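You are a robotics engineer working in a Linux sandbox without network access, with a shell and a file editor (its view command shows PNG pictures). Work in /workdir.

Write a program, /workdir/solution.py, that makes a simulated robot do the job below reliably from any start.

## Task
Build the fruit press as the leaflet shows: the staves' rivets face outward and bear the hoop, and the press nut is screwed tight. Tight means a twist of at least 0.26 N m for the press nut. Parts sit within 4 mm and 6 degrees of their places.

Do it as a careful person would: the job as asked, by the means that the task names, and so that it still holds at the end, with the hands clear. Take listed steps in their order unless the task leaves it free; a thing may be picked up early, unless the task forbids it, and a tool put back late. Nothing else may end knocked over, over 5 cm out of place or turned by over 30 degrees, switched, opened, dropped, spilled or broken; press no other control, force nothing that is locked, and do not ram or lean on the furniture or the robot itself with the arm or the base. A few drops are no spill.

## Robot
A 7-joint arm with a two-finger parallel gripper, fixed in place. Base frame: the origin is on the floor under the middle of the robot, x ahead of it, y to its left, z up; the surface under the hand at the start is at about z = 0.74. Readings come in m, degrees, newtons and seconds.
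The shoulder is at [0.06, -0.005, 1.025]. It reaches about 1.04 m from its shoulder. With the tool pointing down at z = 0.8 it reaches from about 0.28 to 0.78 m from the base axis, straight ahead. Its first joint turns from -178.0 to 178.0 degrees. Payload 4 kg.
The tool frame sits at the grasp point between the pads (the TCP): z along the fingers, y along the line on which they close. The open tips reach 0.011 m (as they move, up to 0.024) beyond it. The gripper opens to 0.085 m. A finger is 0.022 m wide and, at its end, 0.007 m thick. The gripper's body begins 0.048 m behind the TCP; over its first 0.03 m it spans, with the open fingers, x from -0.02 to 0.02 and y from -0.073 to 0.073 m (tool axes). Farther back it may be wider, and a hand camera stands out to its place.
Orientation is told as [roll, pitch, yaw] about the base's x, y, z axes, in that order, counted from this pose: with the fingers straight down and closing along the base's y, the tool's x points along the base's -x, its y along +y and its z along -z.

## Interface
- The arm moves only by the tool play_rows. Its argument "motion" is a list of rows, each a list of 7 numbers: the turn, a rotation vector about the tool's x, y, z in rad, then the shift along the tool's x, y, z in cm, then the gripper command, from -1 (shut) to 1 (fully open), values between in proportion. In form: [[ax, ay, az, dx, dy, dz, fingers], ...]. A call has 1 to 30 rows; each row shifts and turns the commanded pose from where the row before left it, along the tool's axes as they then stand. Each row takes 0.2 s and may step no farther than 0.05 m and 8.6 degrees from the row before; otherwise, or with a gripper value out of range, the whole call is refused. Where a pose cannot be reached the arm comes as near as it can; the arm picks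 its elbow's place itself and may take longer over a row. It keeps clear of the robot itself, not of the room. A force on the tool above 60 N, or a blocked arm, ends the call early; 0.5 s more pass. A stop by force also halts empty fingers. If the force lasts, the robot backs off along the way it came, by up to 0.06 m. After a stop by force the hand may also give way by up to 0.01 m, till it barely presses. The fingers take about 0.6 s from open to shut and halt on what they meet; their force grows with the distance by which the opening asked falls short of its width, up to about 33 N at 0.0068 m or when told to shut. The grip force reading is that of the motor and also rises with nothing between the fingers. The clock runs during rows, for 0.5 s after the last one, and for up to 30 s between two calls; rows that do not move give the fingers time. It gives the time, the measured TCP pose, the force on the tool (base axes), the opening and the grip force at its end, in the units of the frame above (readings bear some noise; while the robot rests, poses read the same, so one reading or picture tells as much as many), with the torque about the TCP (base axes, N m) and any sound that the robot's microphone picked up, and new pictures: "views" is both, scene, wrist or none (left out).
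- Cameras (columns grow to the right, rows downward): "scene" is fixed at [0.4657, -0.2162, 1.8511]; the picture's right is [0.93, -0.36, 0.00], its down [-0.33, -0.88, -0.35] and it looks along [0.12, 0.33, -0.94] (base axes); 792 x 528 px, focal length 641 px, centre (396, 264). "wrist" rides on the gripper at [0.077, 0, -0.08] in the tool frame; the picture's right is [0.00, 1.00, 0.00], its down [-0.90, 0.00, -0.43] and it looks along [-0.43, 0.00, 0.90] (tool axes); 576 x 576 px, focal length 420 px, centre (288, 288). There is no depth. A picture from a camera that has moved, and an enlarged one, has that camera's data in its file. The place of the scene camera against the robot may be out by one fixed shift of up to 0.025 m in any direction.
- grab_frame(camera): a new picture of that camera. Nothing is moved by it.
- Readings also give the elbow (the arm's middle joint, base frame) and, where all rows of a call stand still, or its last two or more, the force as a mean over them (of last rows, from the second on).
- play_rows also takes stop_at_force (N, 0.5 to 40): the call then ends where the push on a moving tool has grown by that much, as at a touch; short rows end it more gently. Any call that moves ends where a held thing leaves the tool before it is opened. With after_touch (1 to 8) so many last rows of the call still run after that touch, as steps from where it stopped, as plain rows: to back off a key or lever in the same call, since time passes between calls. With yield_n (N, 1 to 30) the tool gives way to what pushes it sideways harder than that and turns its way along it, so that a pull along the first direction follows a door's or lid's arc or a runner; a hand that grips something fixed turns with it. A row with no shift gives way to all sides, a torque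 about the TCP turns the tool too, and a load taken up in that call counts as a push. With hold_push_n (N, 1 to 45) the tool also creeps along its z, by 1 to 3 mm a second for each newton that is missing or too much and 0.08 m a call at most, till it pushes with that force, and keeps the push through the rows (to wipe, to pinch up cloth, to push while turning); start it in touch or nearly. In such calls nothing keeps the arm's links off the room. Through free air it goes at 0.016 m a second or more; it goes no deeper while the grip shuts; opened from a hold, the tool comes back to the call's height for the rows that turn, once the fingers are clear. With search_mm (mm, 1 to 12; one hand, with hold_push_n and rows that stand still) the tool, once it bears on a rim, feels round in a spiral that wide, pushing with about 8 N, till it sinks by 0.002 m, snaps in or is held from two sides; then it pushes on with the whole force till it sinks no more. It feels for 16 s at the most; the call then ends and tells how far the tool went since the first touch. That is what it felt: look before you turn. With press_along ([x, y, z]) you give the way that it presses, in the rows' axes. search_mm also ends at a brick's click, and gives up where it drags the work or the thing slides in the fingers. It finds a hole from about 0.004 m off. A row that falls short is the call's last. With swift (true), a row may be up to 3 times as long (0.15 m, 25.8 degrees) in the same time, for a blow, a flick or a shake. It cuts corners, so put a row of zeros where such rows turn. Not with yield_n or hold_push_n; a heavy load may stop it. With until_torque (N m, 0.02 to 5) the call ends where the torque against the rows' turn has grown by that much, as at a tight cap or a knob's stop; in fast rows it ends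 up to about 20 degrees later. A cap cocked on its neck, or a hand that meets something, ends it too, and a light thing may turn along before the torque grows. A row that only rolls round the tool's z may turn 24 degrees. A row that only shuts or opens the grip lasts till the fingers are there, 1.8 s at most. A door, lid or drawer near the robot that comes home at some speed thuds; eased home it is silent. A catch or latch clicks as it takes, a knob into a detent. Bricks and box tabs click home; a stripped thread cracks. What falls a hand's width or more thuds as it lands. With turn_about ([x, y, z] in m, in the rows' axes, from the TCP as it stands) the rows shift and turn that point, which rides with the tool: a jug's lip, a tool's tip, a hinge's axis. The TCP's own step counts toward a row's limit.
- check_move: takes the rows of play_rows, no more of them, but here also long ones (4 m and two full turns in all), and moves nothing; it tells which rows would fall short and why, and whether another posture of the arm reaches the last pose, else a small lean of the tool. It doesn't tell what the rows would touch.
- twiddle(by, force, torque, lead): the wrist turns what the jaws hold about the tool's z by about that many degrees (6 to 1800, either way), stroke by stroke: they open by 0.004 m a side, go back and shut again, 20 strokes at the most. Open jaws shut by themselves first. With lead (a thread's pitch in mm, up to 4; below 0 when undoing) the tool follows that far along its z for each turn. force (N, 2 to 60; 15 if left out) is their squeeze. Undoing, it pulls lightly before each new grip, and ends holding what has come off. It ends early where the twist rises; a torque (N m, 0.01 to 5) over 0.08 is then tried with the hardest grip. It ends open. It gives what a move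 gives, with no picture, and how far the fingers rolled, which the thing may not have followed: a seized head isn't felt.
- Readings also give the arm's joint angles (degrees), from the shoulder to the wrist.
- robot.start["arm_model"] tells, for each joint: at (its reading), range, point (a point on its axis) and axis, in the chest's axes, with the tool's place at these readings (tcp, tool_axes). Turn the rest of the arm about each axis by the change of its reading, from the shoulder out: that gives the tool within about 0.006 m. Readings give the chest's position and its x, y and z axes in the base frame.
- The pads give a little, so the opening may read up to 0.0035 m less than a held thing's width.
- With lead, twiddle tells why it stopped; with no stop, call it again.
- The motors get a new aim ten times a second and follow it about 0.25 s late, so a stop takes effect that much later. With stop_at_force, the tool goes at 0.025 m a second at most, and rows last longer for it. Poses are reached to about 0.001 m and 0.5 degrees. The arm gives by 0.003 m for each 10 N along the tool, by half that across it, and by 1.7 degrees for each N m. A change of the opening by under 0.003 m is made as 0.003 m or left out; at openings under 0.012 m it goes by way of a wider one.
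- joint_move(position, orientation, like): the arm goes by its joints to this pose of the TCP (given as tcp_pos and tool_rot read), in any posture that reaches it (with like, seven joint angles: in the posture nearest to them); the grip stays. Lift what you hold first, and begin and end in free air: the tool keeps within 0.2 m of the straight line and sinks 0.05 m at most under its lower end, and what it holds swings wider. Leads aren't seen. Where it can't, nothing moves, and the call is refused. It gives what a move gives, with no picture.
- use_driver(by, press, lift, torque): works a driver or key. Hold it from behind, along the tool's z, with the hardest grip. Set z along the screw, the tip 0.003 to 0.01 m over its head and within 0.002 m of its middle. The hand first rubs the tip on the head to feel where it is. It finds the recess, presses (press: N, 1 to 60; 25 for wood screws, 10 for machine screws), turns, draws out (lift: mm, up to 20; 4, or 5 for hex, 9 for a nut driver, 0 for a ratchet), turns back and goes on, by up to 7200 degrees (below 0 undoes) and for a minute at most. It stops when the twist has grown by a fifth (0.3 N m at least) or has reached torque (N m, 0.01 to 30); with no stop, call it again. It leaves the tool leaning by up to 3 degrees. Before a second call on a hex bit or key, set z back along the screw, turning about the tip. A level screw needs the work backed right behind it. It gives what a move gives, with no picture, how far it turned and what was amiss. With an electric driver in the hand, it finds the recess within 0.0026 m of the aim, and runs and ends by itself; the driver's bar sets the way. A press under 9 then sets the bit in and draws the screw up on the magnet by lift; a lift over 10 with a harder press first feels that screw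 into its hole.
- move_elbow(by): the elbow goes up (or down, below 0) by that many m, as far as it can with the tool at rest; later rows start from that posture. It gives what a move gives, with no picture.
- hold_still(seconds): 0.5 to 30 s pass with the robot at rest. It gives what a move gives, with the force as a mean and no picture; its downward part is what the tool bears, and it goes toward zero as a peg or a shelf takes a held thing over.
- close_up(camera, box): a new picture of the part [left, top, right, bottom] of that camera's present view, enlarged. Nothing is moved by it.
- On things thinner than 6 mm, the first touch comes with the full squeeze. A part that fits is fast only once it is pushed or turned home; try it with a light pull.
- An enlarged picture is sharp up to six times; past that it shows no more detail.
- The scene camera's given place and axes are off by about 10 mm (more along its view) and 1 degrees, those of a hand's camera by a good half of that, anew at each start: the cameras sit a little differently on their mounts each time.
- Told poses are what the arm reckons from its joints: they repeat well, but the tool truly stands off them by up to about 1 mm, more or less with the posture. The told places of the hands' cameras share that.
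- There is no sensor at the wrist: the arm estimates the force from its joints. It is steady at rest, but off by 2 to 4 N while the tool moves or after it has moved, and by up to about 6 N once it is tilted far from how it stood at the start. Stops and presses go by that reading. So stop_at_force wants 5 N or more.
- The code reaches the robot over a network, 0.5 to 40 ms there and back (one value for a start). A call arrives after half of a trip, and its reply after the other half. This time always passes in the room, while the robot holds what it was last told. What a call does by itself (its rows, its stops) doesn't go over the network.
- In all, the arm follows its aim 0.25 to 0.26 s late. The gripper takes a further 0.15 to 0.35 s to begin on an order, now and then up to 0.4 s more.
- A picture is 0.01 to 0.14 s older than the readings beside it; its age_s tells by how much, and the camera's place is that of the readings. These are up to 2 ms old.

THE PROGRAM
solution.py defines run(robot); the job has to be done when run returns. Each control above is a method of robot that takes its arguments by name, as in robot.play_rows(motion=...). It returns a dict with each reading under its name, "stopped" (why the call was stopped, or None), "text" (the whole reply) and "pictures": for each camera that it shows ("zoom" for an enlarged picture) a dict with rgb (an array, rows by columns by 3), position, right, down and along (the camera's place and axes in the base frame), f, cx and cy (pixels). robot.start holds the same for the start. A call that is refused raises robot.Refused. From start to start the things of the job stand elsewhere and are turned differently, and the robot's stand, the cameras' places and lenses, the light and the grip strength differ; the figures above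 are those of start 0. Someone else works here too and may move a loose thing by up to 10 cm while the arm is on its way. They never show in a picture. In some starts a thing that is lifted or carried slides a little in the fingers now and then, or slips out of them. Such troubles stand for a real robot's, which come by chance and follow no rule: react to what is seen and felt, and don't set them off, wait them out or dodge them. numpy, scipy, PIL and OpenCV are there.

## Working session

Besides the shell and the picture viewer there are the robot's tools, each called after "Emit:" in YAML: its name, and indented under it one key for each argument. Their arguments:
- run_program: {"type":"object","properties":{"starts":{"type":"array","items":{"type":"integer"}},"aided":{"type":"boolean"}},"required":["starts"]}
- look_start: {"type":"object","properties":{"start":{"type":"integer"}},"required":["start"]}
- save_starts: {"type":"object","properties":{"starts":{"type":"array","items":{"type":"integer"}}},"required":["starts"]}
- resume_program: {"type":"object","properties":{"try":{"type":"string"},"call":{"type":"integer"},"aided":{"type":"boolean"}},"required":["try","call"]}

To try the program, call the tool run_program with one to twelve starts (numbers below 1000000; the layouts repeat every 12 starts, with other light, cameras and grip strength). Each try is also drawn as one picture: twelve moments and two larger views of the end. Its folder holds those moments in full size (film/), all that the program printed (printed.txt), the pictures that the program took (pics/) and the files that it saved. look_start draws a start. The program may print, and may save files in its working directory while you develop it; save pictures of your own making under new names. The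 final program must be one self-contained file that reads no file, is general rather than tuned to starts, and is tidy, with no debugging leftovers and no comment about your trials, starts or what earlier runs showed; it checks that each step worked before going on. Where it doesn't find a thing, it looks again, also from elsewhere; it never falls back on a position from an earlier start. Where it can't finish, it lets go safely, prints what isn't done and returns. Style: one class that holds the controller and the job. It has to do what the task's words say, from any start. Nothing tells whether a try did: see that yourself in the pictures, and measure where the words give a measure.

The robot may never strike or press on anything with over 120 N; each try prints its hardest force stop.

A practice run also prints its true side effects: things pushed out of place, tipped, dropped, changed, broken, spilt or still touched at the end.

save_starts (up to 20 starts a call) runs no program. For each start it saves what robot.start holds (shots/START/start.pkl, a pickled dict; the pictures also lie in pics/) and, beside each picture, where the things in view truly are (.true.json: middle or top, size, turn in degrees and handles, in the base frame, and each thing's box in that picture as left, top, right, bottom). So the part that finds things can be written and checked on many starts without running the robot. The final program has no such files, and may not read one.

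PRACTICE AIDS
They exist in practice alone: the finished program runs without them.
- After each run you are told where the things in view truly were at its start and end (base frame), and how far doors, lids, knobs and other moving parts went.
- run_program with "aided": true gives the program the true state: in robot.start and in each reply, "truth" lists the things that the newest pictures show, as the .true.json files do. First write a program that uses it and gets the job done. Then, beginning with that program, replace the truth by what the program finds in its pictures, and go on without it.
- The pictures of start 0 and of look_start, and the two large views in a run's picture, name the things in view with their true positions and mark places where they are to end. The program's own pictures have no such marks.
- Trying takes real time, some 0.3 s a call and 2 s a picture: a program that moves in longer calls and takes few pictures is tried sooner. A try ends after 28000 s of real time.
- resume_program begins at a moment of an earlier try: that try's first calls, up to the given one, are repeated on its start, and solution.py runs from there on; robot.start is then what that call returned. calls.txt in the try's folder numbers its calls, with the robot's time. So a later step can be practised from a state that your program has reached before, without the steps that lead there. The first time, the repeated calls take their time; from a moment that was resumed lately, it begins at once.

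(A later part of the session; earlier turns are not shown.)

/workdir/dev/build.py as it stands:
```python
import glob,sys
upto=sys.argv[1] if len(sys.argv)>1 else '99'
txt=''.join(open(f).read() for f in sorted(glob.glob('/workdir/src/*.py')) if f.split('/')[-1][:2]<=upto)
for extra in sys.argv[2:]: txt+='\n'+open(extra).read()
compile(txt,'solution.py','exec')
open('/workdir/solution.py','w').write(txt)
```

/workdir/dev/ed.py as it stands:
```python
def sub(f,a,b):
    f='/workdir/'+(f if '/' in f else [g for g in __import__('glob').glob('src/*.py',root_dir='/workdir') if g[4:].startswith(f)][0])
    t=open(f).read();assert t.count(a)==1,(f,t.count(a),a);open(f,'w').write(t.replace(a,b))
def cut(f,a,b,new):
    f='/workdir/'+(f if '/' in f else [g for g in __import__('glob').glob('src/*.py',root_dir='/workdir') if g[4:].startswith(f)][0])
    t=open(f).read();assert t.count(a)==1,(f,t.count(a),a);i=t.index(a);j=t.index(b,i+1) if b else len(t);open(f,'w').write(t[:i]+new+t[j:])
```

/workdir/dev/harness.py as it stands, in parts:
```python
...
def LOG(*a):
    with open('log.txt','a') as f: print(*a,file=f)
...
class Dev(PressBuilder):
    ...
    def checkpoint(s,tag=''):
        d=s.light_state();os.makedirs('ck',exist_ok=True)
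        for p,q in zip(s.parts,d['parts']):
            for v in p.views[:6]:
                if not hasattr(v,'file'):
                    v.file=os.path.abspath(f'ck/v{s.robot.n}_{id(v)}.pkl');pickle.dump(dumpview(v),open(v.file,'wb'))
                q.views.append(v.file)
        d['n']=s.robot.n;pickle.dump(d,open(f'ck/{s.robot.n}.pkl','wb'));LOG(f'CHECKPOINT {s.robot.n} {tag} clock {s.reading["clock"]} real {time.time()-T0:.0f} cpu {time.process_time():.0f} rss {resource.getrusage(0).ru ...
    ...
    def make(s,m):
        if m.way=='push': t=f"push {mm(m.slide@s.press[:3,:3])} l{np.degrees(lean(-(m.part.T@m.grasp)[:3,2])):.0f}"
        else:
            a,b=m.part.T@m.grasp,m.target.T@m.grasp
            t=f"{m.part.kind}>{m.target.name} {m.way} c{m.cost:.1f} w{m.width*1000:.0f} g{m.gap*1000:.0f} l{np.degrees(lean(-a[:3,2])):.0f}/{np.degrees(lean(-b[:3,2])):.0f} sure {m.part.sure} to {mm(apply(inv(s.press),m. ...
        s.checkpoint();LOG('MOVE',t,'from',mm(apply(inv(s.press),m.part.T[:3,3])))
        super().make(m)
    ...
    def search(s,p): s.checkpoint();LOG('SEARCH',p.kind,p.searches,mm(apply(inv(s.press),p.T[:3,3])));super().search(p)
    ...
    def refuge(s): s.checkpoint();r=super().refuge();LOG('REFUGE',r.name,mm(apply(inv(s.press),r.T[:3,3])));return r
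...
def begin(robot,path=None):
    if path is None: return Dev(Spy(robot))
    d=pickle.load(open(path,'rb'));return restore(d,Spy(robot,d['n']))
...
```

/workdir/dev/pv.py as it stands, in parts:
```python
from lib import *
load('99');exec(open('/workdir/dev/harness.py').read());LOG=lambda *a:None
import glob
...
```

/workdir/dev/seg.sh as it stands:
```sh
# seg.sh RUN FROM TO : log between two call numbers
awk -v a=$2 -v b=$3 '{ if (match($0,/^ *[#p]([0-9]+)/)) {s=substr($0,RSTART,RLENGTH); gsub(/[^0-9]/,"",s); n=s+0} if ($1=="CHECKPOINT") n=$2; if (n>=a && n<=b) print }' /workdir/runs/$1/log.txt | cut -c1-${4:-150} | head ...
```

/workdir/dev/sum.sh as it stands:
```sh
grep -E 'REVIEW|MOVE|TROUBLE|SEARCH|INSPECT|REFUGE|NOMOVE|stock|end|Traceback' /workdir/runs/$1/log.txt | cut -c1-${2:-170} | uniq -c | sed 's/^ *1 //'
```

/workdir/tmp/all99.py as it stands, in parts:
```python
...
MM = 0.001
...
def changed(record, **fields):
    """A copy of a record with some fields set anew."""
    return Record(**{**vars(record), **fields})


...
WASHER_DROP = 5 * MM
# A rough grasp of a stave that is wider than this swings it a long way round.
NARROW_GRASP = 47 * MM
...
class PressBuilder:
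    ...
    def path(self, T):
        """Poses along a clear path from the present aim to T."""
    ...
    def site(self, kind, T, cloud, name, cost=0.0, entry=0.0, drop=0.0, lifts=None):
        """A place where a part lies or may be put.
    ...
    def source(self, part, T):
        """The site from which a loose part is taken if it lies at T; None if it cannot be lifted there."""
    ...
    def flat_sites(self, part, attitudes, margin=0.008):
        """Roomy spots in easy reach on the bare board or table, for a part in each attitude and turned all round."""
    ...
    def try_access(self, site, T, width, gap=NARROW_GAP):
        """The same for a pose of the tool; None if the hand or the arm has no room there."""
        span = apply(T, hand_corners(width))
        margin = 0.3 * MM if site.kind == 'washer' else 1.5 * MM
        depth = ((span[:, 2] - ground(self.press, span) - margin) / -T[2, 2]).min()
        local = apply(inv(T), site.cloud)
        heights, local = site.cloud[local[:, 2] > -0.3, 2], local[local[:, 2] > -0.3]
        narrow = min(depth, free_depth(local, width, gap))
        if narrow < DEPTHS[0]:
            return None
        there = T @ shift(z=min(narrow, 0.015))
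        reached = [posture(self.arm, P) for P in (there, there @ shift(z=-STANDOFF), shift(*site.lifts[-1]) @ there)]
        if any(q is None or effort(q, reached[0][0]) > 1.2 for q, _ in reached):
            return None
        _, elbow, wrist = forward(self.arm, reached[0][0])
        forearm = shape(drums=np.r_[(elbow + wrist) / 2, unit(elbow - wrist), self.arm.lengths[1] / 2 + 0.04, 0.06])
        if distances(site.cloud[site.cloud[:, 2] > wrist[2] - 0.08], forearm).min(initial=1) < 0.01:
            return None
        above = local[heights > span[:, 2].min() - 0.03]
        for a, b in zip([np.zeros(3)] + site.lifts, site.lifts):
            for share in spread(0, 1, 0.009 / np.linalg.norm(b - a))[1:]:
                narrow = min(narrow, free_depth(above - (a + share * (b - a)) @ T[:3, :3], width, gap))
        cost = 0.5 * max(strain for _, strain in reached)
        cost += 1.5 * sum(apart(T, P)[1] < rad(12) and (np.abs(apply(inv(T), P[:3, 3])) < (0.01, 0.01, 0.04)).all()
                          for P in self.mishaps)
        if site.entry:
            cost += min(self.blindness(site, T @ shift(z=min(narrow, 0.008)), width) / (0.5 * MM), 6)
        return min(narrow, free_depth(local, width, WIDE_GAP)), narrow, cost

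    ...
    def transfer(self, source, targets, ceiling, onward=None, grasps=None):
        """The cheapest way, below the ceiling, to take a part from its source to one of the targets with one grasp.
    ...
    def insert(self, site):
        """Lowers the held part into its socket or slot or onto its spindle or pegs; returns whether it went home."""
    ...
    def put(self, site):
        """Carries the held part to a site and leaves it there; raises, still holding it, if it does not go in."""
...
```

```bash
cd /workdir && for s in 65 66 67; do echo == $s; sh dev/sum.sh 033_start$s 150 | grep -v 'stave>' | head -60; done
```

```text
== 65
  stock s77 22 views; new [('block', 0.82, [-334, -139, -40], 1, 0), ('thrus', 0.82, [323, -187, -57], 1, 0), ('drain', 0.8, [-153, -193, -26], 1, 0),
MOVE drain tube>press firm c1.7 w26 g7 l30/30 sure True to [0.0, 0.0, 20.5] from [-152.9, -193.0, -25.9]
TROUBLE chaos drop drain tube [-109.4, -83.3, 138.9]
TROUBLE 91 RuntimeError('the drain tube has slipped out of the fingers')
SEARCH drain tube 0 [-95.4, -68.7, 163.2]
  stock s109 6 views; new [('drain', 0.67, [-64, -99, -45], 1, 0)] lacking {}
MOVE drain tube>flat rough c4.6 w50 g7 l20/20 sure True to [280.0, -40.0, -42.1] from [-64.3, -99.4, -44.9]
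TROUBLE 118 RuntimeError('the drain tube has slipped out of the fingers')
SEARCH drain tube 0 [-66.0, -98.5, -30.7]
  stock s134 5 views; new [('drain', 0.68, [-42, -87, -45], 1, 0)] lacking {}
MOVE drain tube>flat rough c3.9 w42 g7 l20/20 sure True to [280.0, -20.0, -42.1] from [-41.8, -86.5, -44.9]
TROUBLE 143 RuntimeError('the drain tube has slipped out of the fingers')
SEARCH drain tube 0 [-77.2, -121.6, 11.1]
  stock s161 6 views; new [('drain', 0.68, [-85, -111, -45], 1, 0)] lacking {}
MOVE drain tube>press firm c2.0 w26 g7 l30/60 sure True to [0.0, 0.0, 20.5] from [-84.9, -111.2, -44.6]
INSPECT [ 0. -5. -5.  0.] [-160.8, 94.7, -3.1]
INSPECT [ 0. -5. -5.  0.] [-160.9, 95.0, -3.0]
INSPECT [ 0. -5. -5.  0.] [-160.7, 94.5, -3.1]
INSPECT [ 2.3 -5.  -5.  -0.1] [-272.8, 5.7, -3.0]
TROUBLE chaos drop stave [-261.9, 158.0, 1.3]
TROUBLE 549 RuntimeError('the stave has slipped out of the fingers')
SEARCH stave 0 [-240.2, 167.0, 56.0]
  stock s567 6 views; new [('stave', 0.75, [-251, 167, -53], 0, 0), ('stave', 0.66, [-257, 231, -66], 1, 0)] lacking {}
TROUBLE chaos drop stave [22.8, 110.0, 176.3]
TROUBLE 602 RuntimeError('the stave has slipped out of the fingers')
SEARCH stave 0 [-98.5, 133.3, 206.1]
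  stock s620 6 views; new [('stave', 0.78, [-38, 138, -54], 1, 0)] lacking {}
INSPECT [ 0. -5. -5.  0.] [-161.3, 94.9, -3.1]
INSPECT [ 1.5 -5.  -5.  -0. ] [-273.4, 5.4, -3.0]
TROUBLE 758 RuntimeError('the stave is not where it was')
SEARCH stave 0 [240.0, -20.0, -49.1]
  stock s776 6 views; new [('stave', 0.82, [239, -19, -49], 0, 0)] lacking {}
INSPECT [ 0. -5. -5.  0.] [-160.8, 94.9, -3.1]
INSPECT [ 1.2 -5.  -5.   0. ] [-272.6, 2.0, -3.1]
INSPECT [ 0. -5. -5.  0.] [-161.1, 94.8, -3.1]
MOVE push [31.2, -68.2, -0.0] l40 from [-256.8, 231.0, -65.8]
SEARCH stave 0 [-239.5, 196.2, -65.8]
  stock s1111 6 views; new [('stave', 0.71, [-250, 194, -66], 1, 0)] lacking {}
MOVE push [66.9, 81.0, 0.0] l40 from [-250.4, 193.6, -65.8]
SEARCH stave 0 [-194.8, 232.1, -64.5]
  stock s1140 6 views; new [('stave', 0.84, [-204, 248, -66], 1, 0)] lacking {}
REVIEW [('st', 0.7, 1, 7.4, 0.5, 0.5), ('st', 0.67, 1, 5.0, 0.4, 0.3), ('st', 0.65, 1, 5.2, 0.9, 1.1), ('st', 0.66, 1, 7.1, 0.3, 0.7), ('st', 0.69, 1,
MOVE hoop>press firm c1.3 w12 g7 l15/15 sure True to [0.0, 0.0, 70.5] from [253.9, 117.2, -49.2]
MOVE plate>press firm c1.2 w32 g7 l30/30 sure True to [0.0, 0.0, 79.0] from [195.7, -130.2, -41.7]
MOVE block>press firm c0.8 w54 g7 l0/0 sure True to [-1.2, 31.8, 93.0] from [-238.7, -126.6, -39.5]
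TROUBLE chaos drop block [-238.0, -125.7, 5.5]
TROUBLE 1281 RuntimeError('the block has slipped out of the fingers')
SEARCH block 0 [-223.0, -80.9, 90.5]
  stock s1299 6 views; new [('block', 0.84, [-248, -94, -40], 1, 0)] lacking {}
MOVE block>press firm c0.9 w54 g7 l15/15 sure True to [1.9, -32.1, 93.0] from [-334.1, -138.9, -40.1]
MOVE block>press firm c1.0 w54 g7 l15/15 sure True to [-1.2, 31.8, 93.0] from [-247.8, -94.2, -40.2]
MOVE thrust disc>press firm c1.1 w58 g7 l1/15 sure True to [-0.0, 0.0, 117.0] from [322.8, -187.5, -57.5]
TROUBLE chaos drop thrust disc [159.1, -45.7, 135.1]
TROUBLE 1367 RuntimeError('the thrust disc has slipped out of the fingers')
SEARCH thrust disc 0 [118.6, -28.7, 168.8]
  stock s1385 6 views; new [('thrus', 0.78, [132, -35, -52], 1, 0)] lacking {}
MOVE thrust disc>press firm c1.6 w58 g7 l1/0 sure True to [-0.0, 0.0, 117.0] from [132.2, -35.0, -52.4]
MOVE washer>press firm c2.9 w36 g7 l30/30 sure True to [-0.0, -0.0, 129.5] from [378.1, -75.4, -49.0]
TROUBLE chaos drop washer [251.6, -1.0, 78.5]
TROUBLE 1429 RuntimeError('the washer has slipped out of the fingers')
== 66
  stock s77 22 views; new [('thrus', 0.78, [297, -174, -55], 1, 0), ('stave', 0.74, [-334, -108, -49], 0, 0), ('plate', 0.72, [472, -100, -46], 1, 0),
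MOVE drain tube>press firm c2.3 w26 g7 l31/60 sure True to [-0.0, 0.0, 20.5] from [-483.8, 16.6, -56.9]
TROUBLE chaos drop drain tube [-418.9, 52.9, 59.2]
TROUBLE 91 RuntimeError('the drain tube has slipped out of the fingers')
SEARCH drain tube 0 [-348.9, 73.0, 112.0]
  stock s109 6 views; new [('drain', 0.66, [-370, 68, -39], 1, 0)] lacking {}
MOVE drain tube>press firm c3.3 w26 g7 l41/60 sure True to [-0.0, 0.0, 20.5] from [-369.6, 68.2, -39.2]
INSPECT [-0.6 -5.  -5.  -3. ] [-153.7, 180.0, -14.4]
INSPECT [ 0. -5. -5.  0.] [-272.9, 95.6, -3.0]
TROUBLE chaos drop stave [-202.9, 99.7, 301.8]
TROUBLE 225 RuntimeError('the stave has slipped out of the fingers')
SEARCH stave 0 [-145.4, 83.1, 306.5]
  stock s243 6 views; new [('stave', 0.73, [-231, 61, -36], 1, 0)] lacking {}
TROUBLE chaos drop stave [-227.8, 23.6, 32.9]
TROUBLE 286 RuntimeError('the stave has slipped out of the fingers')
SEARCH stave 0 [-243.5, 52.7, 44.1]
  stock s304 6 views; new [('stave', 0.71, [-231, 72, -37], 0, 0)] lacking {}
INSPECT [ 0. -5. -5.  0.] [-328.8, 95.0, -3.0]
INSPECT [ 0. -5. -5.  0.] [-272.9, 94.7, -3.1]
TROUBLE chaos drop stave [-178.4, -154.4, 32.1]
TROUBLE 420 RuntimeError('the stave has slipped out of the fingers')
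SEARCH stave 0 [-241.5, -72.8, 91.1]
  stock s438 6 views; new [('stave', 0.77, [-187, -108, -54], 1, 0)] lacking {}
TROUBLE chaos drop stave [-265.0, -59.1, 24.9]
TROUBLE 500 RuntimeError('the stave has slipped out of the fingers')
SEARCH stave 0 [-285.4, 6.0, 74.8]
  stock s518 6 views; new [('stave', 0.75, [-277, -26, -43], 0, 0)] lacking {}
INSPECT [ 0. -5. -5.  0.] [-216.2, 95.3, -3.1]
INSPECT [ 0. -5. -5.  0.] [-273.6, 91.6, -3.2]
INSPECT [ 0. -5. -5.  0.] [-272.9, 99.4, -3.2]
TROUBLE chaos drop stave [-241.5, 67.9, 155.6]
TROUBLE 712 RuntimeError('the stave has slipped out of the fingers')
SEARCH stave 0 [-229.4, 56.1, 144.2]
  stock s730 6 views; new [('stave', 0.71, [-216, 101, -4], 0, 0), ('stave', 0.69, [-228, 60, -44], 1, 0)] lacking {}
INSPECT [ 0.  -1.9 -5.  -1.5] [-215.9, 100.5, -3.6]
TROUBLE chaos drop stave [-270.6, 27.6, 50.7]
TROUBLE 750 RuntimeError('the stave has slipped out of the fingers')
SEARCH stave 0 [-269.8, 11.3, 43.4]
  stock s768 6 views; new [('stave', 0.83, [-264, 1, -37], 0, 0)] lacking {}
INSPECT [ 1.8  0.   0.  -5. ] [-272.8, 95.0, -3.0]
TROUBLE 813 RuntimeError('the stave has slipped out of the fingers')
SEARCH stave 0 [-272.6, 95.1, 11.5]
  stock s829 5 views; new [('stave', 0.68, [-274, 92, -3], 0, 0)] lacking {}
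INSPECT [ 2.  -3.1 -1.  -0.4] [-273.7, 92.2, -3.4]
INSPECT [ 0. -5. -5.  0.] [-328.4, 94.9, -3.0]
TROUBLE chaos drop stave [-360.1, -7.6, 77.5]
TROUBLE 1045 RuntimeError('the stave has slipped out of the fingers')
SEARCH stave 0 [-350.4, -50.9, 58.5]
  stock s1063 6 views; new [('stave', 0.68, [-382, -11, -38], 0, 0)] lacking {}
INSPECT [ 0. -5. -5.  0.] [-216.8, 94.9, -3.1]
SEARCH stave 0 [-260.0, -60.0, -42.7]
  stock s1211 6 views; new [('stave', 0.79, [-260, -60, -43], 0, 0)] lacking {}
REVIEW [('st', 0.63, 1, 7.4, 0.3, 0.6), ('st', 0.61, 1, 6.1, 0.5, 0.3), ('st', 0.64, 1, 3.1, 0.9, 0.7), ('st', 0.61, 1, 5.1, 0.8, 1.4), ('st', 0.55, 1
MOVE hoop>press firm c1.2 w12 g7 l15/15 sure True to [-0.0, 0.0, 70.5] from [234.9, 78.1, -47.9]
TROUBLE chaos drop hoop [236.3, 77.9, -3.2]
TROUBLE 1294 RuntimeError('the hoop has slipped out of the fingers')
SEARCH hoop 0 [233.7, 86.7, 65.1]
  stock s1312 6 views; new [('hoop', 0.74, [234, 80, -50], 1, 0)] lacking {}
MOVE hoop>press firm c1.6 w12 g7 l0/0 sure True to [-0.0, 0.0, 70.5] from [233.8, 79.8, -49.8]
TROUBLE 1322 RuntimeError('the hoop has slipped out of the fingers')
== 67
  stock s77 22 views; new [('block', 0.8, [61, -179, -44], 1, 0), ('plate', 0.79, [183, -133, -42], 1, 0), ('thrus', 0.79, [329, -167, -53], 1, 0), ('
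MOVE drain tube>press firm c1.7 w26 g7 l30/30 sure True to [0.0, 0.0, 20.5] from [-315.1, -49.9, -15.1]
TROUBLE chaos drop stave [-329.3, 42.4, 121.1]
TROUBLE 148 RuntimeError('the stave has slipped out of the fingers')
SEARCH stave 0 [-281.4, 47.6, 127.7]
  stock s166 6 views; new [('stave', 0.77, [-400, 25, -43], 0, 0)] lacking {}
INSPECT [ 0. -5. -5.  0.] [-329.6, 95.5, -3.0]
INSPECT [ 0. -5. -5.  0.] [-161.0, 4.9, -3.1]
INSPECT [ 0. -5. -5.  0.] [-329.3, 5.5, -3.0]
INSPECT [ 1.3 -5.  -5.   0. ] [-160.5, 5.0, -3.0]
INSPECT [ 0. -5. -5.  0.] [-329.8, 8.0, -3.1]
TROUBLE 528 RuntimeError('the stave is not where it was')
SEARCH stave 0 [-161.0, 5.0, -3.0]
  stock s546 6 views; new [('stave', 0.77, [-160, 5, -3], 1, 0)] lacking {}
INSPECT [ 0. -5. -5.  0.] [-273.8, 99.0, -3.1]
INSPECT [ 0.  -5.  -5.  -2.2] [-273.2, 95.4, -3.1]
TROUBLE chaos drop stave [-247.9, 98.1, 56.1]
TROUBLE 706 RuntimeError('the stave has slipped out of the fingers')
SEARCH stave 0 [-139.8, 93.1, 111.6]
  stock s724 6 views; new [('stave', 0.72, [-145, 142, -44], 0, 0)] lacking {}
INSPECT [ 0. -5. -5.  0.] [-273.0, 95.6, -3.0]
INSPECT [ 2.3 -5.  -5.  -0.1] [-161.4, 4.8, -3.0]
INSPECT [ 0. -5. -5.  0.] [-273.1, 95.2, -3.1]
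TROUBLE chaos drop stave [-269.3, 95.3, 52.4]
TROUBLE 1018 RuntimeError('the stave has slipped out of the fingers')
SEARCH stave 0 [-258.9, 92.3, 81.8]
  stock s1036 6 views; new [('stave', 0.81, [-259, 38, -37], 0, 0)] lacking {}
SEARCH stave 0 [-220.0, -80.0, -42.9]
  stock s1134 6 views; new [('stave', 0.86, [-219, -80, -43], 1, 0)] lacking {}
REVIEW [('dr', 0.81, 1, 0.0, 1.1, 0.3), ('st', 0.61, 1, 9.2, 0.3, 0.2), ('st', 0.65, 1, 7.6, 0.9, 0.5), ('st', 0.64, 1, 6.9, 0.9, 1.4), ('st', 0.68, 1
MOVE hoop>press firm c1.2 w12 g7 l15/15 sure True to [0.0, 0.0, 70.5] from [234.9, 78.2, -48.2]
TROUBLE chaos drop hoop [195.8, 91.1, 185.7]
TROUBLE 1219 RuntimeError('the hoop has slipped out of the fingers')
SEARCH hoop 0 [101.1, 60.0, 254.9]
  stock s1237 6 views; new [('hoop', 0.74, [131, 110, -49], 1, 0)] lacking {}
MOVE hoop>flat firm c2.3 w4 g7 l0/0 sure True to [220.0, 40.0, -46.0] from [130.8, 110.4, -49.0]
MOVE hoop>press firm c1.2 w12 g7 l15/15 sure True to [0.0, 0.0, 70.5] from [220.1, 40.6, -49.0]
MOVE plate>press firm c1.3 w32 g7 l30/30 sure True to [-0.0, 0.0, 79.0] from [183.1, -133.0, -41.6]
MOVE block>press firm c0.8 w54 g7 l15/15 sure True to [1.0, -31.6, 93.0] from [-403.3, -116.7, -40.1]
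TROUBLE chaos drop block [-350.6, -63.4, 92.9]
TROUBLE 1328 RuntimeError('the block has slipped out of the fingers')
SEARCH block 0 [-259.3, -27.3, 149.9]
  stock s1346 6 views; new [('block', 0.84, [-340, -51, -47], 1, 0)] lacking {}
MOVE block>press firm c1.2 w54 g7 l17/0 sure True to [1.0, -31.6, 93.0] from [60.7, -178.8, -43.7]
TROUBLE chaos drop block [61.5, -178.3, 0.8]
TROUBLE 1359 RuntimeError('the block has slipped out of the fingers')
SEARCH block 0 [59.7, -115.2, 100.7]
  stock s1377 6 views; new [('block', 0.86, [64, -152, -40], 1, 0)] lacking {}
MOVE block>press firm c1.0 w54 g7 l15/15 sure True to [-0.8, 32.4, 93.0] from [64.5, -152.1, -40.1]
TROUBLE chaos drop block [56.5, -88.4, 203.0]
TROUBLE 1391 RuntimeError('the block has slipped out of the fingers')
SEARCH block 0 [41.0, -50.2, 245.5]
  stock s1409 6 views; new [('block', 0.85, [153, -85, -47], 1, 0)] lacking {}
MOVE block>press firm c2.3 w54 g7 l30/60 sure True to [-0.8, 32.4, 93.0] from [-339.5, -51.1, -47.1]
MOVE block>flat rough c2.3 w38 g7 l0/0 sure True to [-220.0, -80.0, -43.9] from [153.2, -84.7, -47.4]
SEARCH block 0 [-220.0, -80.0, -46.9]
  stock s1472 6 views; new [('block', 0.87, [-221, -80, -47], 1, 0)] lacking {}
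MOVE block>press firm c3.0 w54 g7 l60/30 sure True to [1.0, -31.6, 93.0] from [-220.8, -80.1, -47.1]
MOVE thrust disc>press firm c1.2 w58 g7 l12/15 sure True to [0.0, 0.0, 117.0] from [328.9, -167.4, -52.9]
TROUBLE chaos drop thrust disc [216.9, -62.5, 143.5]
```

```bash
cd /workdir && sh dev/seg.sh 033_start65 1429 1520 170 70; cat src/40_arm.py | sed -n 1,96p
```

```text
   #1429 r1  t2100.5 F[-0.9, -0.2, 0.8] Mz0.2 w0.0 z0.9435  
TROUBLE 1429 RuntimeError('the washer has slipped out of the fingers')
CHECKPOINT 1429  clock 2100.5 real 2504 cpu 253 rss 582 {'play': 1664, 'hold': 210, 'grab': 156, 'clos': 3}
SEARCH washer 0 [189.4, 14.9, 113.4]
   #1430 r6  t2102.4 F[-1.4, -1.7, 0.3] Mz0.1 w0.0 z1.0066  
   #1433 r5  t2105.0 F[0.9, 0.8, 0.1] Mz0.03 w0.0 z1.024  
   #1436 r11  t2108.9 F[0.7, -1.4, 0.7] Mz0.12 w0.0 z0.9797  
   #1439 r10  t2113.3 F[-2.0, -1.6, -0.5] Mz0.45 w0.0 z0.9792  
   hold Mz 0.45
   #1442 r17  t2119.2 F[-1.6, -1.1, -0.9] Mz0.35 w0.0 z0.9865  
   #1445 r17  t2124.4 F[0.7, -3.3, -0.8] Mz0.05 w0.0 z1.0236  
  stock s1447 6 views; new [('washe', 0.84, [229, 6, -57], 1, 0)] lacking {}
CHECKPOINT 1447  clock 2125.5 real 2529 cpu 259 rss 582 {'play': 1676, 'hold': 214, 'grab': 159, 'clos': 3}
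MOVE washer>press firm c6.1 w36 g7 l1/0 sure True to [-0.0, -0.0, 129.5] from [228.9, 5.6, -57.0]
   #1448 r23  t2136.1 F[-0.3, 1.5, -0.2] Mz0.07 w50.3 z0.8451  
  p1450 confirm washer credit 0.82 [0.2, -0.1, -0.0] [0.0, -0.0, -0.0] 
   #1451 r2  t2138.1 F[-2.5, -1.0, 0.4] Mz0.08 w50.3 z0.8055  
   #1452 r5 stop_a=8 t2139.6 F[1.7, -1.0, 1.4] Mz-0.01 w50.3 z0.7839  
   #1453 r5 stop_a=6 t2141.2 F[0.7, -0.9, 0.1] Mz0.11 w50.3 z0.7751  
   #1454 r1  t2142.7 F[0.3, -0.8, 4.0] Mz0.1 w0.0 z0.7774  
   #1455 r1  t2144.0 F[0.6, -0.8, -0.6] Mz0.03 w50.3 z0.7748  
   #1456 r3  t2145.2 F[0.7, 0.0, 1.1] Mz0.01 w50.3 z0.7957  
   #1457 r2  t2146.1 F[-0.4, -0.2, 0.2] Mz0.07 w50.3 z0.8451  
TROUBLE 1457 RuntimeError('the fingers did not close on the washer as they should')
CHECKPOINT 1457  clock 2146.1 real 2543 cpu 259 rss 582 {'play': 1689, 'hold': 214, 'grab': 160, 'clos': 3}
SEARCH washer 0 [229.0, 5.7, -57.0]
   #1458 r4  t2147.6 F[-0.2, -1.3, -0.6] Mz0.16 w50.3 z0.9712  
   #1461 r6  t2151.2 F[1.2, -2.5, 0.5] Mz0.37 w50.3 z0.9412  
   #1464 r20  t2156.9 F[0.3, 1.5, 0.5] Mz-0.02 w50.3 z0.9849  
   #1467 r11  t2160.9 F[-0.8, 0.8, -0.7] Mz-0.12 w50.3 z0.9403  
   #1470 r13  t2165.2 F[-1.2, -0.4, -0.4] Mz0.1 w50.3 z0.9408  
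   #1473 r17  t2170.4 F[1.1, -0.2, 0.6] Mz-0.03 w50.3 z0.9705  
  stock s1475 6 views; new [('washe', 0.84, [229, 5, -57], 1, 0)] lacking {}
CHECKPOINT 1475  clock 2171.4 real 2569 cpu 265 rss 582 {'play': 1699, 'hold': 217, 'grab': 163, 'clos': 3}
MOVE washer>press firm c6.3 w36 g7 l2/0 sure True to [-0.0, -0.0, 129.5] from [228.6, 5.0, -57.3]
   #1476 r30  t2183.3 F[0.2, 0.1, -0.7] Mz0.13 w50.3 z0.894  
   #1477 r5  t2184.9 F[-0.2, -1.7, 0.5] Mz0.1 w50.3 z0.8449  
  p1479 confirm washer credit 0.77 [-0.1, 0.1, -0.0] [0.0, -0.0, 0.0] 
   #1480 r3  t2187.3 F[-0.2, -0.7, -1.2] Mz0.19 w50.3 z0.8049  
   #1481 r5 stop_a=8 t2188.8 F[0.0, -1.1, 0.0] Mz0.12 w50.3 z0.7833  
   #1482 r4 stop_a=6 t2190.2 F[-0.9, 1.0, 0.1] Mz0.09 w50.3 z0.7757  
   #1483 r1  t2191.9 F[0.9, 0.2, 3.4] Mz0.13 w0.0 z0.7774  
   #1484 r1  t2193.2 F[1.1, -0.4, 0.4] Mz-0.01 w49.6 z0.7761  
   #1485 r3  t2195.1 F[0.1, -0.4, -0.7] Mz-0.01 w49.6 z0.7954  
   #1486 r2  t2196.0 F[-0.3, -0.3, -0.4] Mz0.04 w49.6 z0.8457  
TROUBLE 1486 RuntimeError('the fingers did not close on the washer as they should')
CHECKPOINT 1486  clock 2196.0 real 2587 cpu 265 rss 582 {'play': 1716, 'hold': 218, 'grab': 164, 'clos': 3}
SEARCH washer 0 [228.6, 5.1, -57.3]
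   #1487 r6  t2197.9 F[-0.2, -1.3, 0.5] Mz0.11 w49.6 z0.9664  
   #1490 r6  t2201.0 F[0.8, 0.1, -0.5] Mz0.18 w49.6 z0.9702  
   #1493 r4  t2203.6 F[0.6, -2.3, 0.0] Mz0.38 w49.6 z0.9407  
   #1496 r20  t2209.3 F[-1.0, -0.8, -0.1] Mz0.01 w49.6 z0.9842  
   #1499 r11  t2213.3 F[0.9, -1.7, -2.6] Mz0.15 w49.6 z0.9405  
   #1502 r13  t2217.7 F[-1.8, -0.9, -0.5] Mz0.18 w49.6 z0.9403  
  stock s1504 6 views; new [('washe', 0.84, [228, 5, -57], 1, 0)] lacking {}
CHECKPOINT 1504  clock 2218.8 real 2606 cpu 270 rss 582 {'play': 1724, 'hold': 221, 'grab': 166, 'clos': 3}
MOVE washer>press firm c6.6 w36 g7 l3/0 sure True to [-0.0, -0.0, 129.5] from [228.5, 5.2, -57.4]
   #1505 r8  t2225.7 F[-1.0, -2.6, -1.1] Mz0.14 w49.6 z0.8457  
  p1507 confirm washer credit 0.82 [0.6, 0.9, -0.0] [0.0, -0.0, 0.1] 
   #1508 r3  t2228.7 F[-0.2, -0.6, 0.6] Mz0.13 w49.6 z0.8059  
   #1509 r5 stop_a=8 t2230.3 F[-0.2, -2.2, 1.1] Mz0.21 w49.6 z0.7829  
   #1510 r4 stop_a=6 t2231.6 F[-0.6, 0.8, -0.6] Mz0.17 w49.6 z0.7758  
   #1511 r1  t2232.9 F[1.7, 0.9, 2.7] Mz0.12 w0.0 z0.7773  
   #1512 r1  t2234.1 F[-0.6, 0.1, -0.3] Mz0.03 w50.3 z0.776  
   #1513 r3  t2235.3 F[0.0, -0.1, -0.2] Mz0.07 w50.3 z0.7954  
   #1514 r2  t2237.0 F[-1.1, -0.1, 0.4] Mz0.09 w50.3 z0.8451  
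TROUBLE 1514 RuntimeError('the fingers did not close on the washer as they should')
CHECKPOINT 1514  clock 2237.0 real 2619 cpu 271 rss 582 {'play': 1736, 'hold': 221, 'grab': 167, 'clos': 3}
SEARCH washer 0 [228.5, 5.2, -57.2]
   #1515 r4  t2238.6 F[1.0, -1.6, -1.2] Mz0.16 w50.3 z0.9847  

# ---------------------------------------------------------------- the arm

DOWN = np.diag([-1.0, 1.0, -1.0])
LEAST_SPARE = rad(1.5)


def tool_pose(reading):
    return pose(reading['tcp_pos'], Rotation.from_euler('xyz', reading['tool_rot'], degrees=True).as_matrix() @ DOWN)


def arm_of(start):
    """The arm as shoulder, elbow and wrist, each a single point."""
    model = start['arm_model']
    points = np.array(model['point'] + [model['tcp']])
    lengths = [np.linalg.norm(points[j] - points[i]) for i, j in ((1, 3), (3, 5), (5, 7))]
    shoulder = np.r_[points[0, :2], points[1, 2]] + start['chest position']
    return Record(shoulder=shoulder, lengths=lengths, limits=rad(model['range']))


def forward(arm, q):
    """Tool pose, elbow and wrist at the joint angles q."""
    T, joints = pose(arm.shoulder), []
    for (twist, bend), length in zip(((q[0], q[1]), (-q[2], q[3]), (-q[4], q[5])), arm.lengths):
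        T = T @ turn(Z, twist) @ turn(Y, bend) @ shift(z=length)
        joints.append(T[:3, 3])
    return T @ turn(Z, np.pi - q[6]), joints[0], joints[1]


def postures(arm, T, swivels):
    """Joint angles for a tool pose, one row for each swivel of the elbow away from straight up; None if too far."""
    upper, fore, hand = arm.lengths
    span = T[:3, 3] - hand * T[:3, 2] - arm.shoulder
    reach = np.linalg.norm(span)
    if not upper - fore < reach < upper + fore:
        return None
    axes = frame(arm.shoulder, span, Z)[:3, :3]
    out = (upper ** 2 - fore ** 2 + reach ** 2) / (2 * reach)
    side = np.sqrt(upper ** 2 - out ** 2)
    e1 = np.c_[side * np.cos(swivels), side * np.sin(swivels), np.full(len(swivels), out)] @ axes.T / upper
    e2 = (span - upper * e1) / fore
    hinge = unit(np.cross(e1, e2))

    def twist_bend_twist(M, free):
        first, bend = np.arctan2(M[:, 1, 2], M[:, 0, 2]), np.arccos(np.clip(M[:, 2, 2], -1, 1))
        last = np.arctan2(M[:, 2, 1], -M[:, 2, 0])
        flip = np.abs((first, last)[free]) > rad((125, 90)[free])
        wrapped = [(a + np.pi * flip + np.pi) % (2 * np.pi) - np.pi for a in (first, last)]
        return wrapped[0], np.where(flip, -bend, bend), wrapped[1]

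    q1, q2, q3 = twist_bend_twist(np.stack([np.cross(hinge, e1), hinge, e1], 2), 1)
    q5, q6, q7 = twist_bend_twist(np.stack([np.cross(hinge, e2), hinge, e2], 1) @ T[:3, :3] * (-1, -1, 1), 0)
    return np.c_[q1, q2, -q3, np.arccos(np.clip(dot(e1, e2), -1, 1)), -q5, q6, -q7]


def posture(arm, T, spare=rad(5)):
    """The most comfortable joint angles for a tool pose and their strain (0 is easy).

    Gives (None, inf) if a joint has too little to spare."""
    swivels = rad([0, -12, 12, -24, 24])
    q = postures(arm, T, swivels)
    if q is None:
        return None, np.inf
    room = np.minimum(q - arm.limits[:, 0], arm.limits[:, 1] - q) - spare
    room[:, 3] = np.minimum(room[:, 3], q[:, 3] - rad(17) - spare)
    strain = np.maximum(1 - room / rad(22), 0).sum(1) + 2 * np.abs(swivels) + np.maximum(np.abs(q[:, 4]) - rad(60), 0)
    strain[(room < 0).any(1)] = np.inf
    best = np.argmin(strain)
    return (q[best], strain[best]) if np.isfinite(strain[best]) else (None, np.inf)


def between(A, B, step=0.045, angle=rad(8)):
    """Evenly spaced poses after A up to B."""
    twist = twist_between(A, B)
    count = int(max(1, np.ceil(np.linalg.norm(twist[3:]) / step), np.ceil(np.linalg.norm(twist[:3]) / angle)))
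    return [nudged(A, twist * k / count) for k in range(1, count + 1)]


def rows_for(start, poses, fingers):
    moves = [inv(a) @ b for a, b in zip([start] + poses, poses)]
    return [[*map(float, rotvec(move)), *map(float, 100 * move[:3, 3]), float(fingers)] for move in moves]


def twist_between(A, B):
    return np.r_[rotvec(B[:3, :3] @ A[:3, :3].T), B[:3, 3] - A[:3, 3]]


def stride(A, B, step):
    """The move from A to B as a share of what one row may do, if no point of the hand is to go much beyond step."""
    distance, angle = apart(A, B)
    return max(distance / step, angle / min(rad(8), step / 0.12))


def effort(q1, q2):
    return (np.abs(q1 - q2) * (1.6, 1.6, 0.3, 1, 0.7, 1, 1)).max()
```

```bash
cd /workdir && cp -r src tmp/src_bak13pre && python3 - <<'E'
import sys;sys.path.insert(0,'/workdir/dev')
from ed import *
sub('55',"margin = 0.3 * MM if site.kind == 'washer' else 1.5 * MM","margin = GROUND_MARGINS.get(site.kind, 1.5 * MM)")
sub('45',"# A rough grasp of a stave that","# The fingertips keep off the ground, except that they have to bear on it to catch the edge of the washer.\nGROUND_MARGINS = {'washer': -1.5 * MM}\n# A rough grasp of a stave that")
E
ls runs/033_start65/ck | grep -E '^[0-9]+.pkl' | sort -n | head -3
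cat > tmp/t_w.py <<'E'
def run(robot):
    B=begin(robot,'/workdir/runs/033_start65/ck/77.pkl')
    def washer(): return [p for p in B.parts if p.kind=='washer'][0]
    for margin in (0.3,-1.5,-1.5,-0.7,-2.5,-1.5):
        GROUND_MARGINS['washer']=margin*MM
        LOG('MOVE margin',margin)
        try:
            if not [p for p in B.parts if p.kind=='washer']: B.search(B.missing[0])
            w=washer();B.mishaps=[];w.moves=0
            src=B.source(w,w.T);sites=B.flat_sites(w,[np.eye(4)])
            m=B.transfer(src,sites,9.0)
            B.make(changed(m,part=w,way='firm'))
        except RuntimeError as e:
            LOG('TROUBLE',repr(e))
            if B.held: B.put(B.refuge())
    B.checkpoint('end')
E
python3 dev/build.py 99 dev/harness.py tmp/t_w.py
```

```text
77.pkl
91.pkl
109.pkl
```

Emit:
resume_program:
  try: "033_start65"
  call: 77

```text
start 65: the program ran to its end; ended at 239 s after 120 calls; force stops 0; side effects: none; picture: runs/034_start65/film.png
truly, at the start (base frame, m): press stave middle [0.697, -0.043, 0.757], turned -87.0 degrees; press stave middle [0.631, -0.131, 0.757], turned 118.0 degrees; press stave middle [0.72, -0.296, 0.757], turned -58.0 degrees; press stave middle [0.807, -0.249, 0.754], turned -163.0 degrees; press stave middle [0.792, 0.031, 0.748], turned 41.0 degrees; press stave middle [0.755, -0.143, 0.766], turned 151.0 degrees; press stave middle [0.808, -0.113, 0.772], turned 174.0 degrees; press stave middle [0.853, -0.292, 0.752], turned 159.0 degrees; press stave middle [0.742, -0.021, 0.806], turned -11.0 degrees; press stave middle [0.56, -0.095, 0.757], turned 89.0 degrees; pressing block middle [0.588, -0.052, 0.769], turned 134.0 degrees; pressing block middle [0.647, 0.024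, 0.769], turned 57.0 degrees; drain tube middle [0.481, -0.066, 0.782], turned -32.0 degrees; press hoop middle [0.413, -0.573, 0.76], turned 65.0 degrees; pressing plate middle [0.279, -0.358, 0.767], turned -39.0 degrees; thrust disc middle [0.148, -0.407, 0.752], turned -174.0 degrees
truly, at the end (base frame, m): press stave middle [0.697, -0.043, 0.757], turned -87.0 degrees; press stave middle [0.631, -0.131, 0.757], turned 118.0 degrees; press stave middle [0.72, -0.296, 0.757], turned -58.0 degrees; press stave middle [0.807, -0.249, 0.754], turned -164.0 degrees; press stave middle [0.792, 0.031, 0.748], turned 41.0 degrees; press stave middle [0.755, -0.143, 0.766], turned 151.0 degrees; press stave middle [0.807, -0.113, 0.772], turned 173.0 degrees; press stave middle [0.854, -0.292, 0.752], turned 160.0 degrees; press stave middle [0.742, -0.021, 0.806], turned -11.0 degrees; press stave middle [0.56, -0.095, 0.757], turned 89.0 degrees; pressing block middle [0.588, -0.052, 0.769], turned 134.0 degrees; pressing block middle [0.647, 0.024, 0.769], turned 57.0 degrees; drain tube middle [0.481, -0.066, 0.782], turned -32.0 degrees; press hoop middle [0.413, -0.573, 0.76], turned 65.0 degrees; pressing plate middle [0.279, -0.358, 0.767], turned -39.0 degrees; thrust disc middle [0.148, -0.407, 0.752], turned -174.0 degrees
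```

```bash
cd /workdir && grep -vE 'bring|CHECKP|r[2-9] ' runs/034_start65/log.txt | cut -c1-160 | head -90
```

```text
MOVE margin 0.3
MOVE washer>flat firm c1.6 w36 g7 l1/0 sure True to [300.0, -40.0, -53.5] from [378.1, -75.4, -48.3]
   #78 r16  t94.3 F[0.7, -1.0, 0.7] Mz0.1 w50.3 z0.8496  
  p80 confirm washer credit 0.72 [-0.7, 1.2, 0.0] [0.3, 0.0, -0.1] 
   #84 r1  t101.1 F[0.2, 0.0, 0.7] Mz0.05 w35.5 z0.7805  
   #87 r17  t107.6 F[0.4, -0.8, 0.9] Mz0.05 w35.5 z0.8204  
  p89 hold credit 0.93 [0.0, 0.2, -0.0] [-0.2, -0.0, 0.2]
   #93 r1  t114.7 F[0.2, -1.1, -0.7] Mz0.2 w44.9 z0.7737  
  p97 confirm washer credit 0.84 [-0.0, -0.1, -0.0] [0.6, -0.4, -0.0] 
MOVE margin -1.5
MOVE washer>flat firm c2.2 w36 g7 l0/0 sure True to [300.0, -40.0, -53.5] from [299.9, -39.3, -56.5]
   #98 r15  t123.0 F[0.0, -0.8, -0.2] Mz0.07 w49.6 z0.8435  
  p100 confirm washer credit 0.83 [-0.1, -0.1, -0.0] [-0.0, -0.0, -0.1] 
   #104 r1  t129.7 F[0.1, 0.5, -1.0] Mz0.01 w36.0 z0.7738  
  p109 hold credit 0.91 [0.0, -0.0, -0.0] [-0.1, 0.0, 0.1]
   #113 r1  t140.9 F[0.4, -0.3, 0.0] Mz0.13 w44.9 z0.7738  
  p117 confirm washer credit 0.83 [-0.1, -0.1, -0.0] [-0.0, -0.0, -0.1] 
MOVE margin -1.5
MOVE washer>flat firm c2.2 w36 g7 l0/0 sure True to [300.0, -40.0, -53.5] from [300.0, -40.0, -56.6]
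  p120 confirm washer credit 0.83 [-0.1, -0.0, -0.0] [-0.0, 0.0, -0.1] 
   #124 r1  t153.6 F[-0.1, -0.4, -1.1] Mz0.13 w36.0 z0.7739  
  p129 hold credit 0.89 [0.0, -0.1, -0.0] [0.1, 0.0, -0.1]
   #133 r1  t164.7 F[1.2, -1.2, 0.2] Mz0.08 w44.9 z0.7737  
  p137 confirm washer credit 0.82 [-0.1, -0.1, -0.0] [0.5, 0.2, -0.1] 
MOVE margin -0.7
MOVE washer>flat firm c2.2 w36 g7 l0/0 sure True to [300.0, -40.0, -53.5] from [299.5, -39.8, -56.6]
  p140 confirm washer credit 0.83 [-0.1, -0.0, -0.0] [0.0, 0.0, -0.1] 
   #144 r1  t177.5 F[1.7, -0.6, 1.3] Mz0.04 w36.0 z0.7744  
  p149 hold credit 0.90 [-0.0, -0.1, -0.0] [0.2, 0.0, 0.2]
   #153 r1  t188.5 F[-1.0, -0.1, 0.7] Mz0.07 w45.2 z0.7746  
  p157 confirm washer credit 0.82 [-0.1, -0.1, 0.0] [0.5, -0.0, -0.1] 
MOVE margin -2.5
MOVE washer>flat firm c1.9 w36 g7 l0/0 sure True to [300.0, -40.0, -53.5] from [299.7, -39.7, -56.6]
  p160 confirm washer credit 0.83 [-0.1, -0.0, -0.0] [-0.2, 0.0, -0.0] 
   #164 r1  t201.3 F[0.8, -1.4, 1.7] Mz-0.01 w36.0 z0.7739  
  p169 hold credit 0.91 [-0.0, 0.5, -0.0] [0.3, 0.0, 1.1]
   #173 r1  t212.3 F[-0.7, 0.3, 0.0] Mz0.1 w44.9 z0.7736  
  p177 confirm washer credit 0.83 [-0.1, -0.0, 0.0] [-0.2, -0.1, -0.1] 
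MOVE margin -1.5
MOVE washer>flat firm c2.2 w36 g7 l0/0 sure True to [300.0, -40.0, -53.5] from [300.2, -40.1, -56.6]
  p180 confirm washer credit 0.83 [-0.1, -0.0, -0.0] [-0.1, -0.1, -0.1] 
   #184 r1  t225.1 F[-0.2, -0.3, -0.8] Mz0.11 w36.0 z0.7744  
  p189 hold credit 0.90 [-0.0, 0.0, -0.0] [0.3, 0.0, 0.3]
   #193 r1  t236.0 F[0.3, -1.0, 1.7] Mz0.14 w45.2 z0.7743  
  p197 confirm washer credit 0.83 [-0.1, -0.1, -0.0] [-0.1, -0.1, -0.1] 
```

```bash
cd /workdir && sed -i "s/GROUND_MARGINS = {'washer': -1.5 \* MM}/GROUND_MARGINS = {'washer': -2 * MM}/" src/45_grasps.py && sh dev/seg.sh 033_start66 1283 1400 170 200 | grep -vE 'CHECKP' | grep -E 'MOVE|TROUBLE|hold|confirm|stock|r1 |REFUGE|stop_a=20' | head -60; grep -c . runs/033_start66/log.txt
```

```text
  p1284 confirm hoop credit 0.80 [0.0, -0.0, -0.1] [0.1, -0.1, -0.0] 
   #1288 r1  t1855.6 F[-1.1, 0.8, 0.2] Mz-0.17 w12.1 z0.7795  
   #1289 r4 stop_a=20 t1856.9 F[0.4, 0.8, -3.3] Mz0.01 w12.1 z0.7914  
TROUBLE chaos drop hoop [236.3, 77.9, -3.2]
   #1292 r1  t1860.6 F[0.1, 0.7, -1.0] Mz-0.03 w28.4 z0.8924  
   #1294 r1  t1862.6 F[0.0, 0.7, -1.0] Mz-0.02 w0.0 z0.8922  
TROUBLE 1294 RuntimeError('the hoop has slipped out of the fingers')
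  stock s1312 6 views; new [('hoop', 0.74, [234, 80, -50], 1, 0)] lacking {}
MOVE hoop>press firm c1.6 w12 g7 l0/0 sure True to [-0.0, 0.0, 70.5] from [233.8, 79.8, -49.8]
  p1315 confirm hoop credit 0.77 [0.0, 0.0, -0.0] [0.0, 0.0, 0.0] 
   #1319 r1  t1894.6 F[0.6, 1.1, 0.5] Mz0.07 w12.1 z0.7771  
   #1320 r4 stop_a=20 t1895.9 F[0.0, 0.3, -3.4] Mz-0.07 w12.1 z0.7889  
TROUBLE 1322 RuntimeError('the hoop has slipped out of the fingers')
  stock s1340 6 views; new [('hoop', 0.68, [247, 140, -49], 1, 0)] lacking {}
MOVE hoop>press firm c3.8 w12 g7 l45/45 sure True to [-0.0, 0.0, 70.5] from [247.2, 140.1, -49.1]
  p1343 confirm hoop credit 0.76 [-0.0, 0.1, -0.0] [-0.1, 0.0, 0.1] 
   #1347 r1  t1933.5 F[0.0, 0.1, -0.6] Mz-0.09 w12.1 z0.7804  
   #1348 r4 stop_a=20 t1935.6 F[0.3, 2.1, -0.3] Mz-0.09 w12.1 z0.7913  
  p1352 hold credit 0.38 [-0.0, 0.5, -0.0] [1.0, -0.0, -0.6]
   #1353 r1  t1947.3 F[-0.3, -0.5, -0.3] Mz-0.26 w0.0 z0.971 stopped in row 1: the held thing left the tool; the commanded pose is  
  p1355 hold credit 0.36 [0.0, 0.0, -0.0] [0.0, -0.0, -0.1]
   #1356 r1  t1950.0 F[-1.4, 1.0, -0.4] Mz-0.04 w0.0 z0.9505  
TROUBLE 1356 RuntimeError('the hoop has slid too far in the fingers')
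REFUGE flat [200.0, 60.0, -45.0]
TROUBLE 1357 RuntimeError('the hoop has slipped out of the fingers')
  stock s1375 6 views; new [] lacking {'hoop': 1}
  stock s1402 9 views; new [] lacking {'hoop': 1}
1530
```

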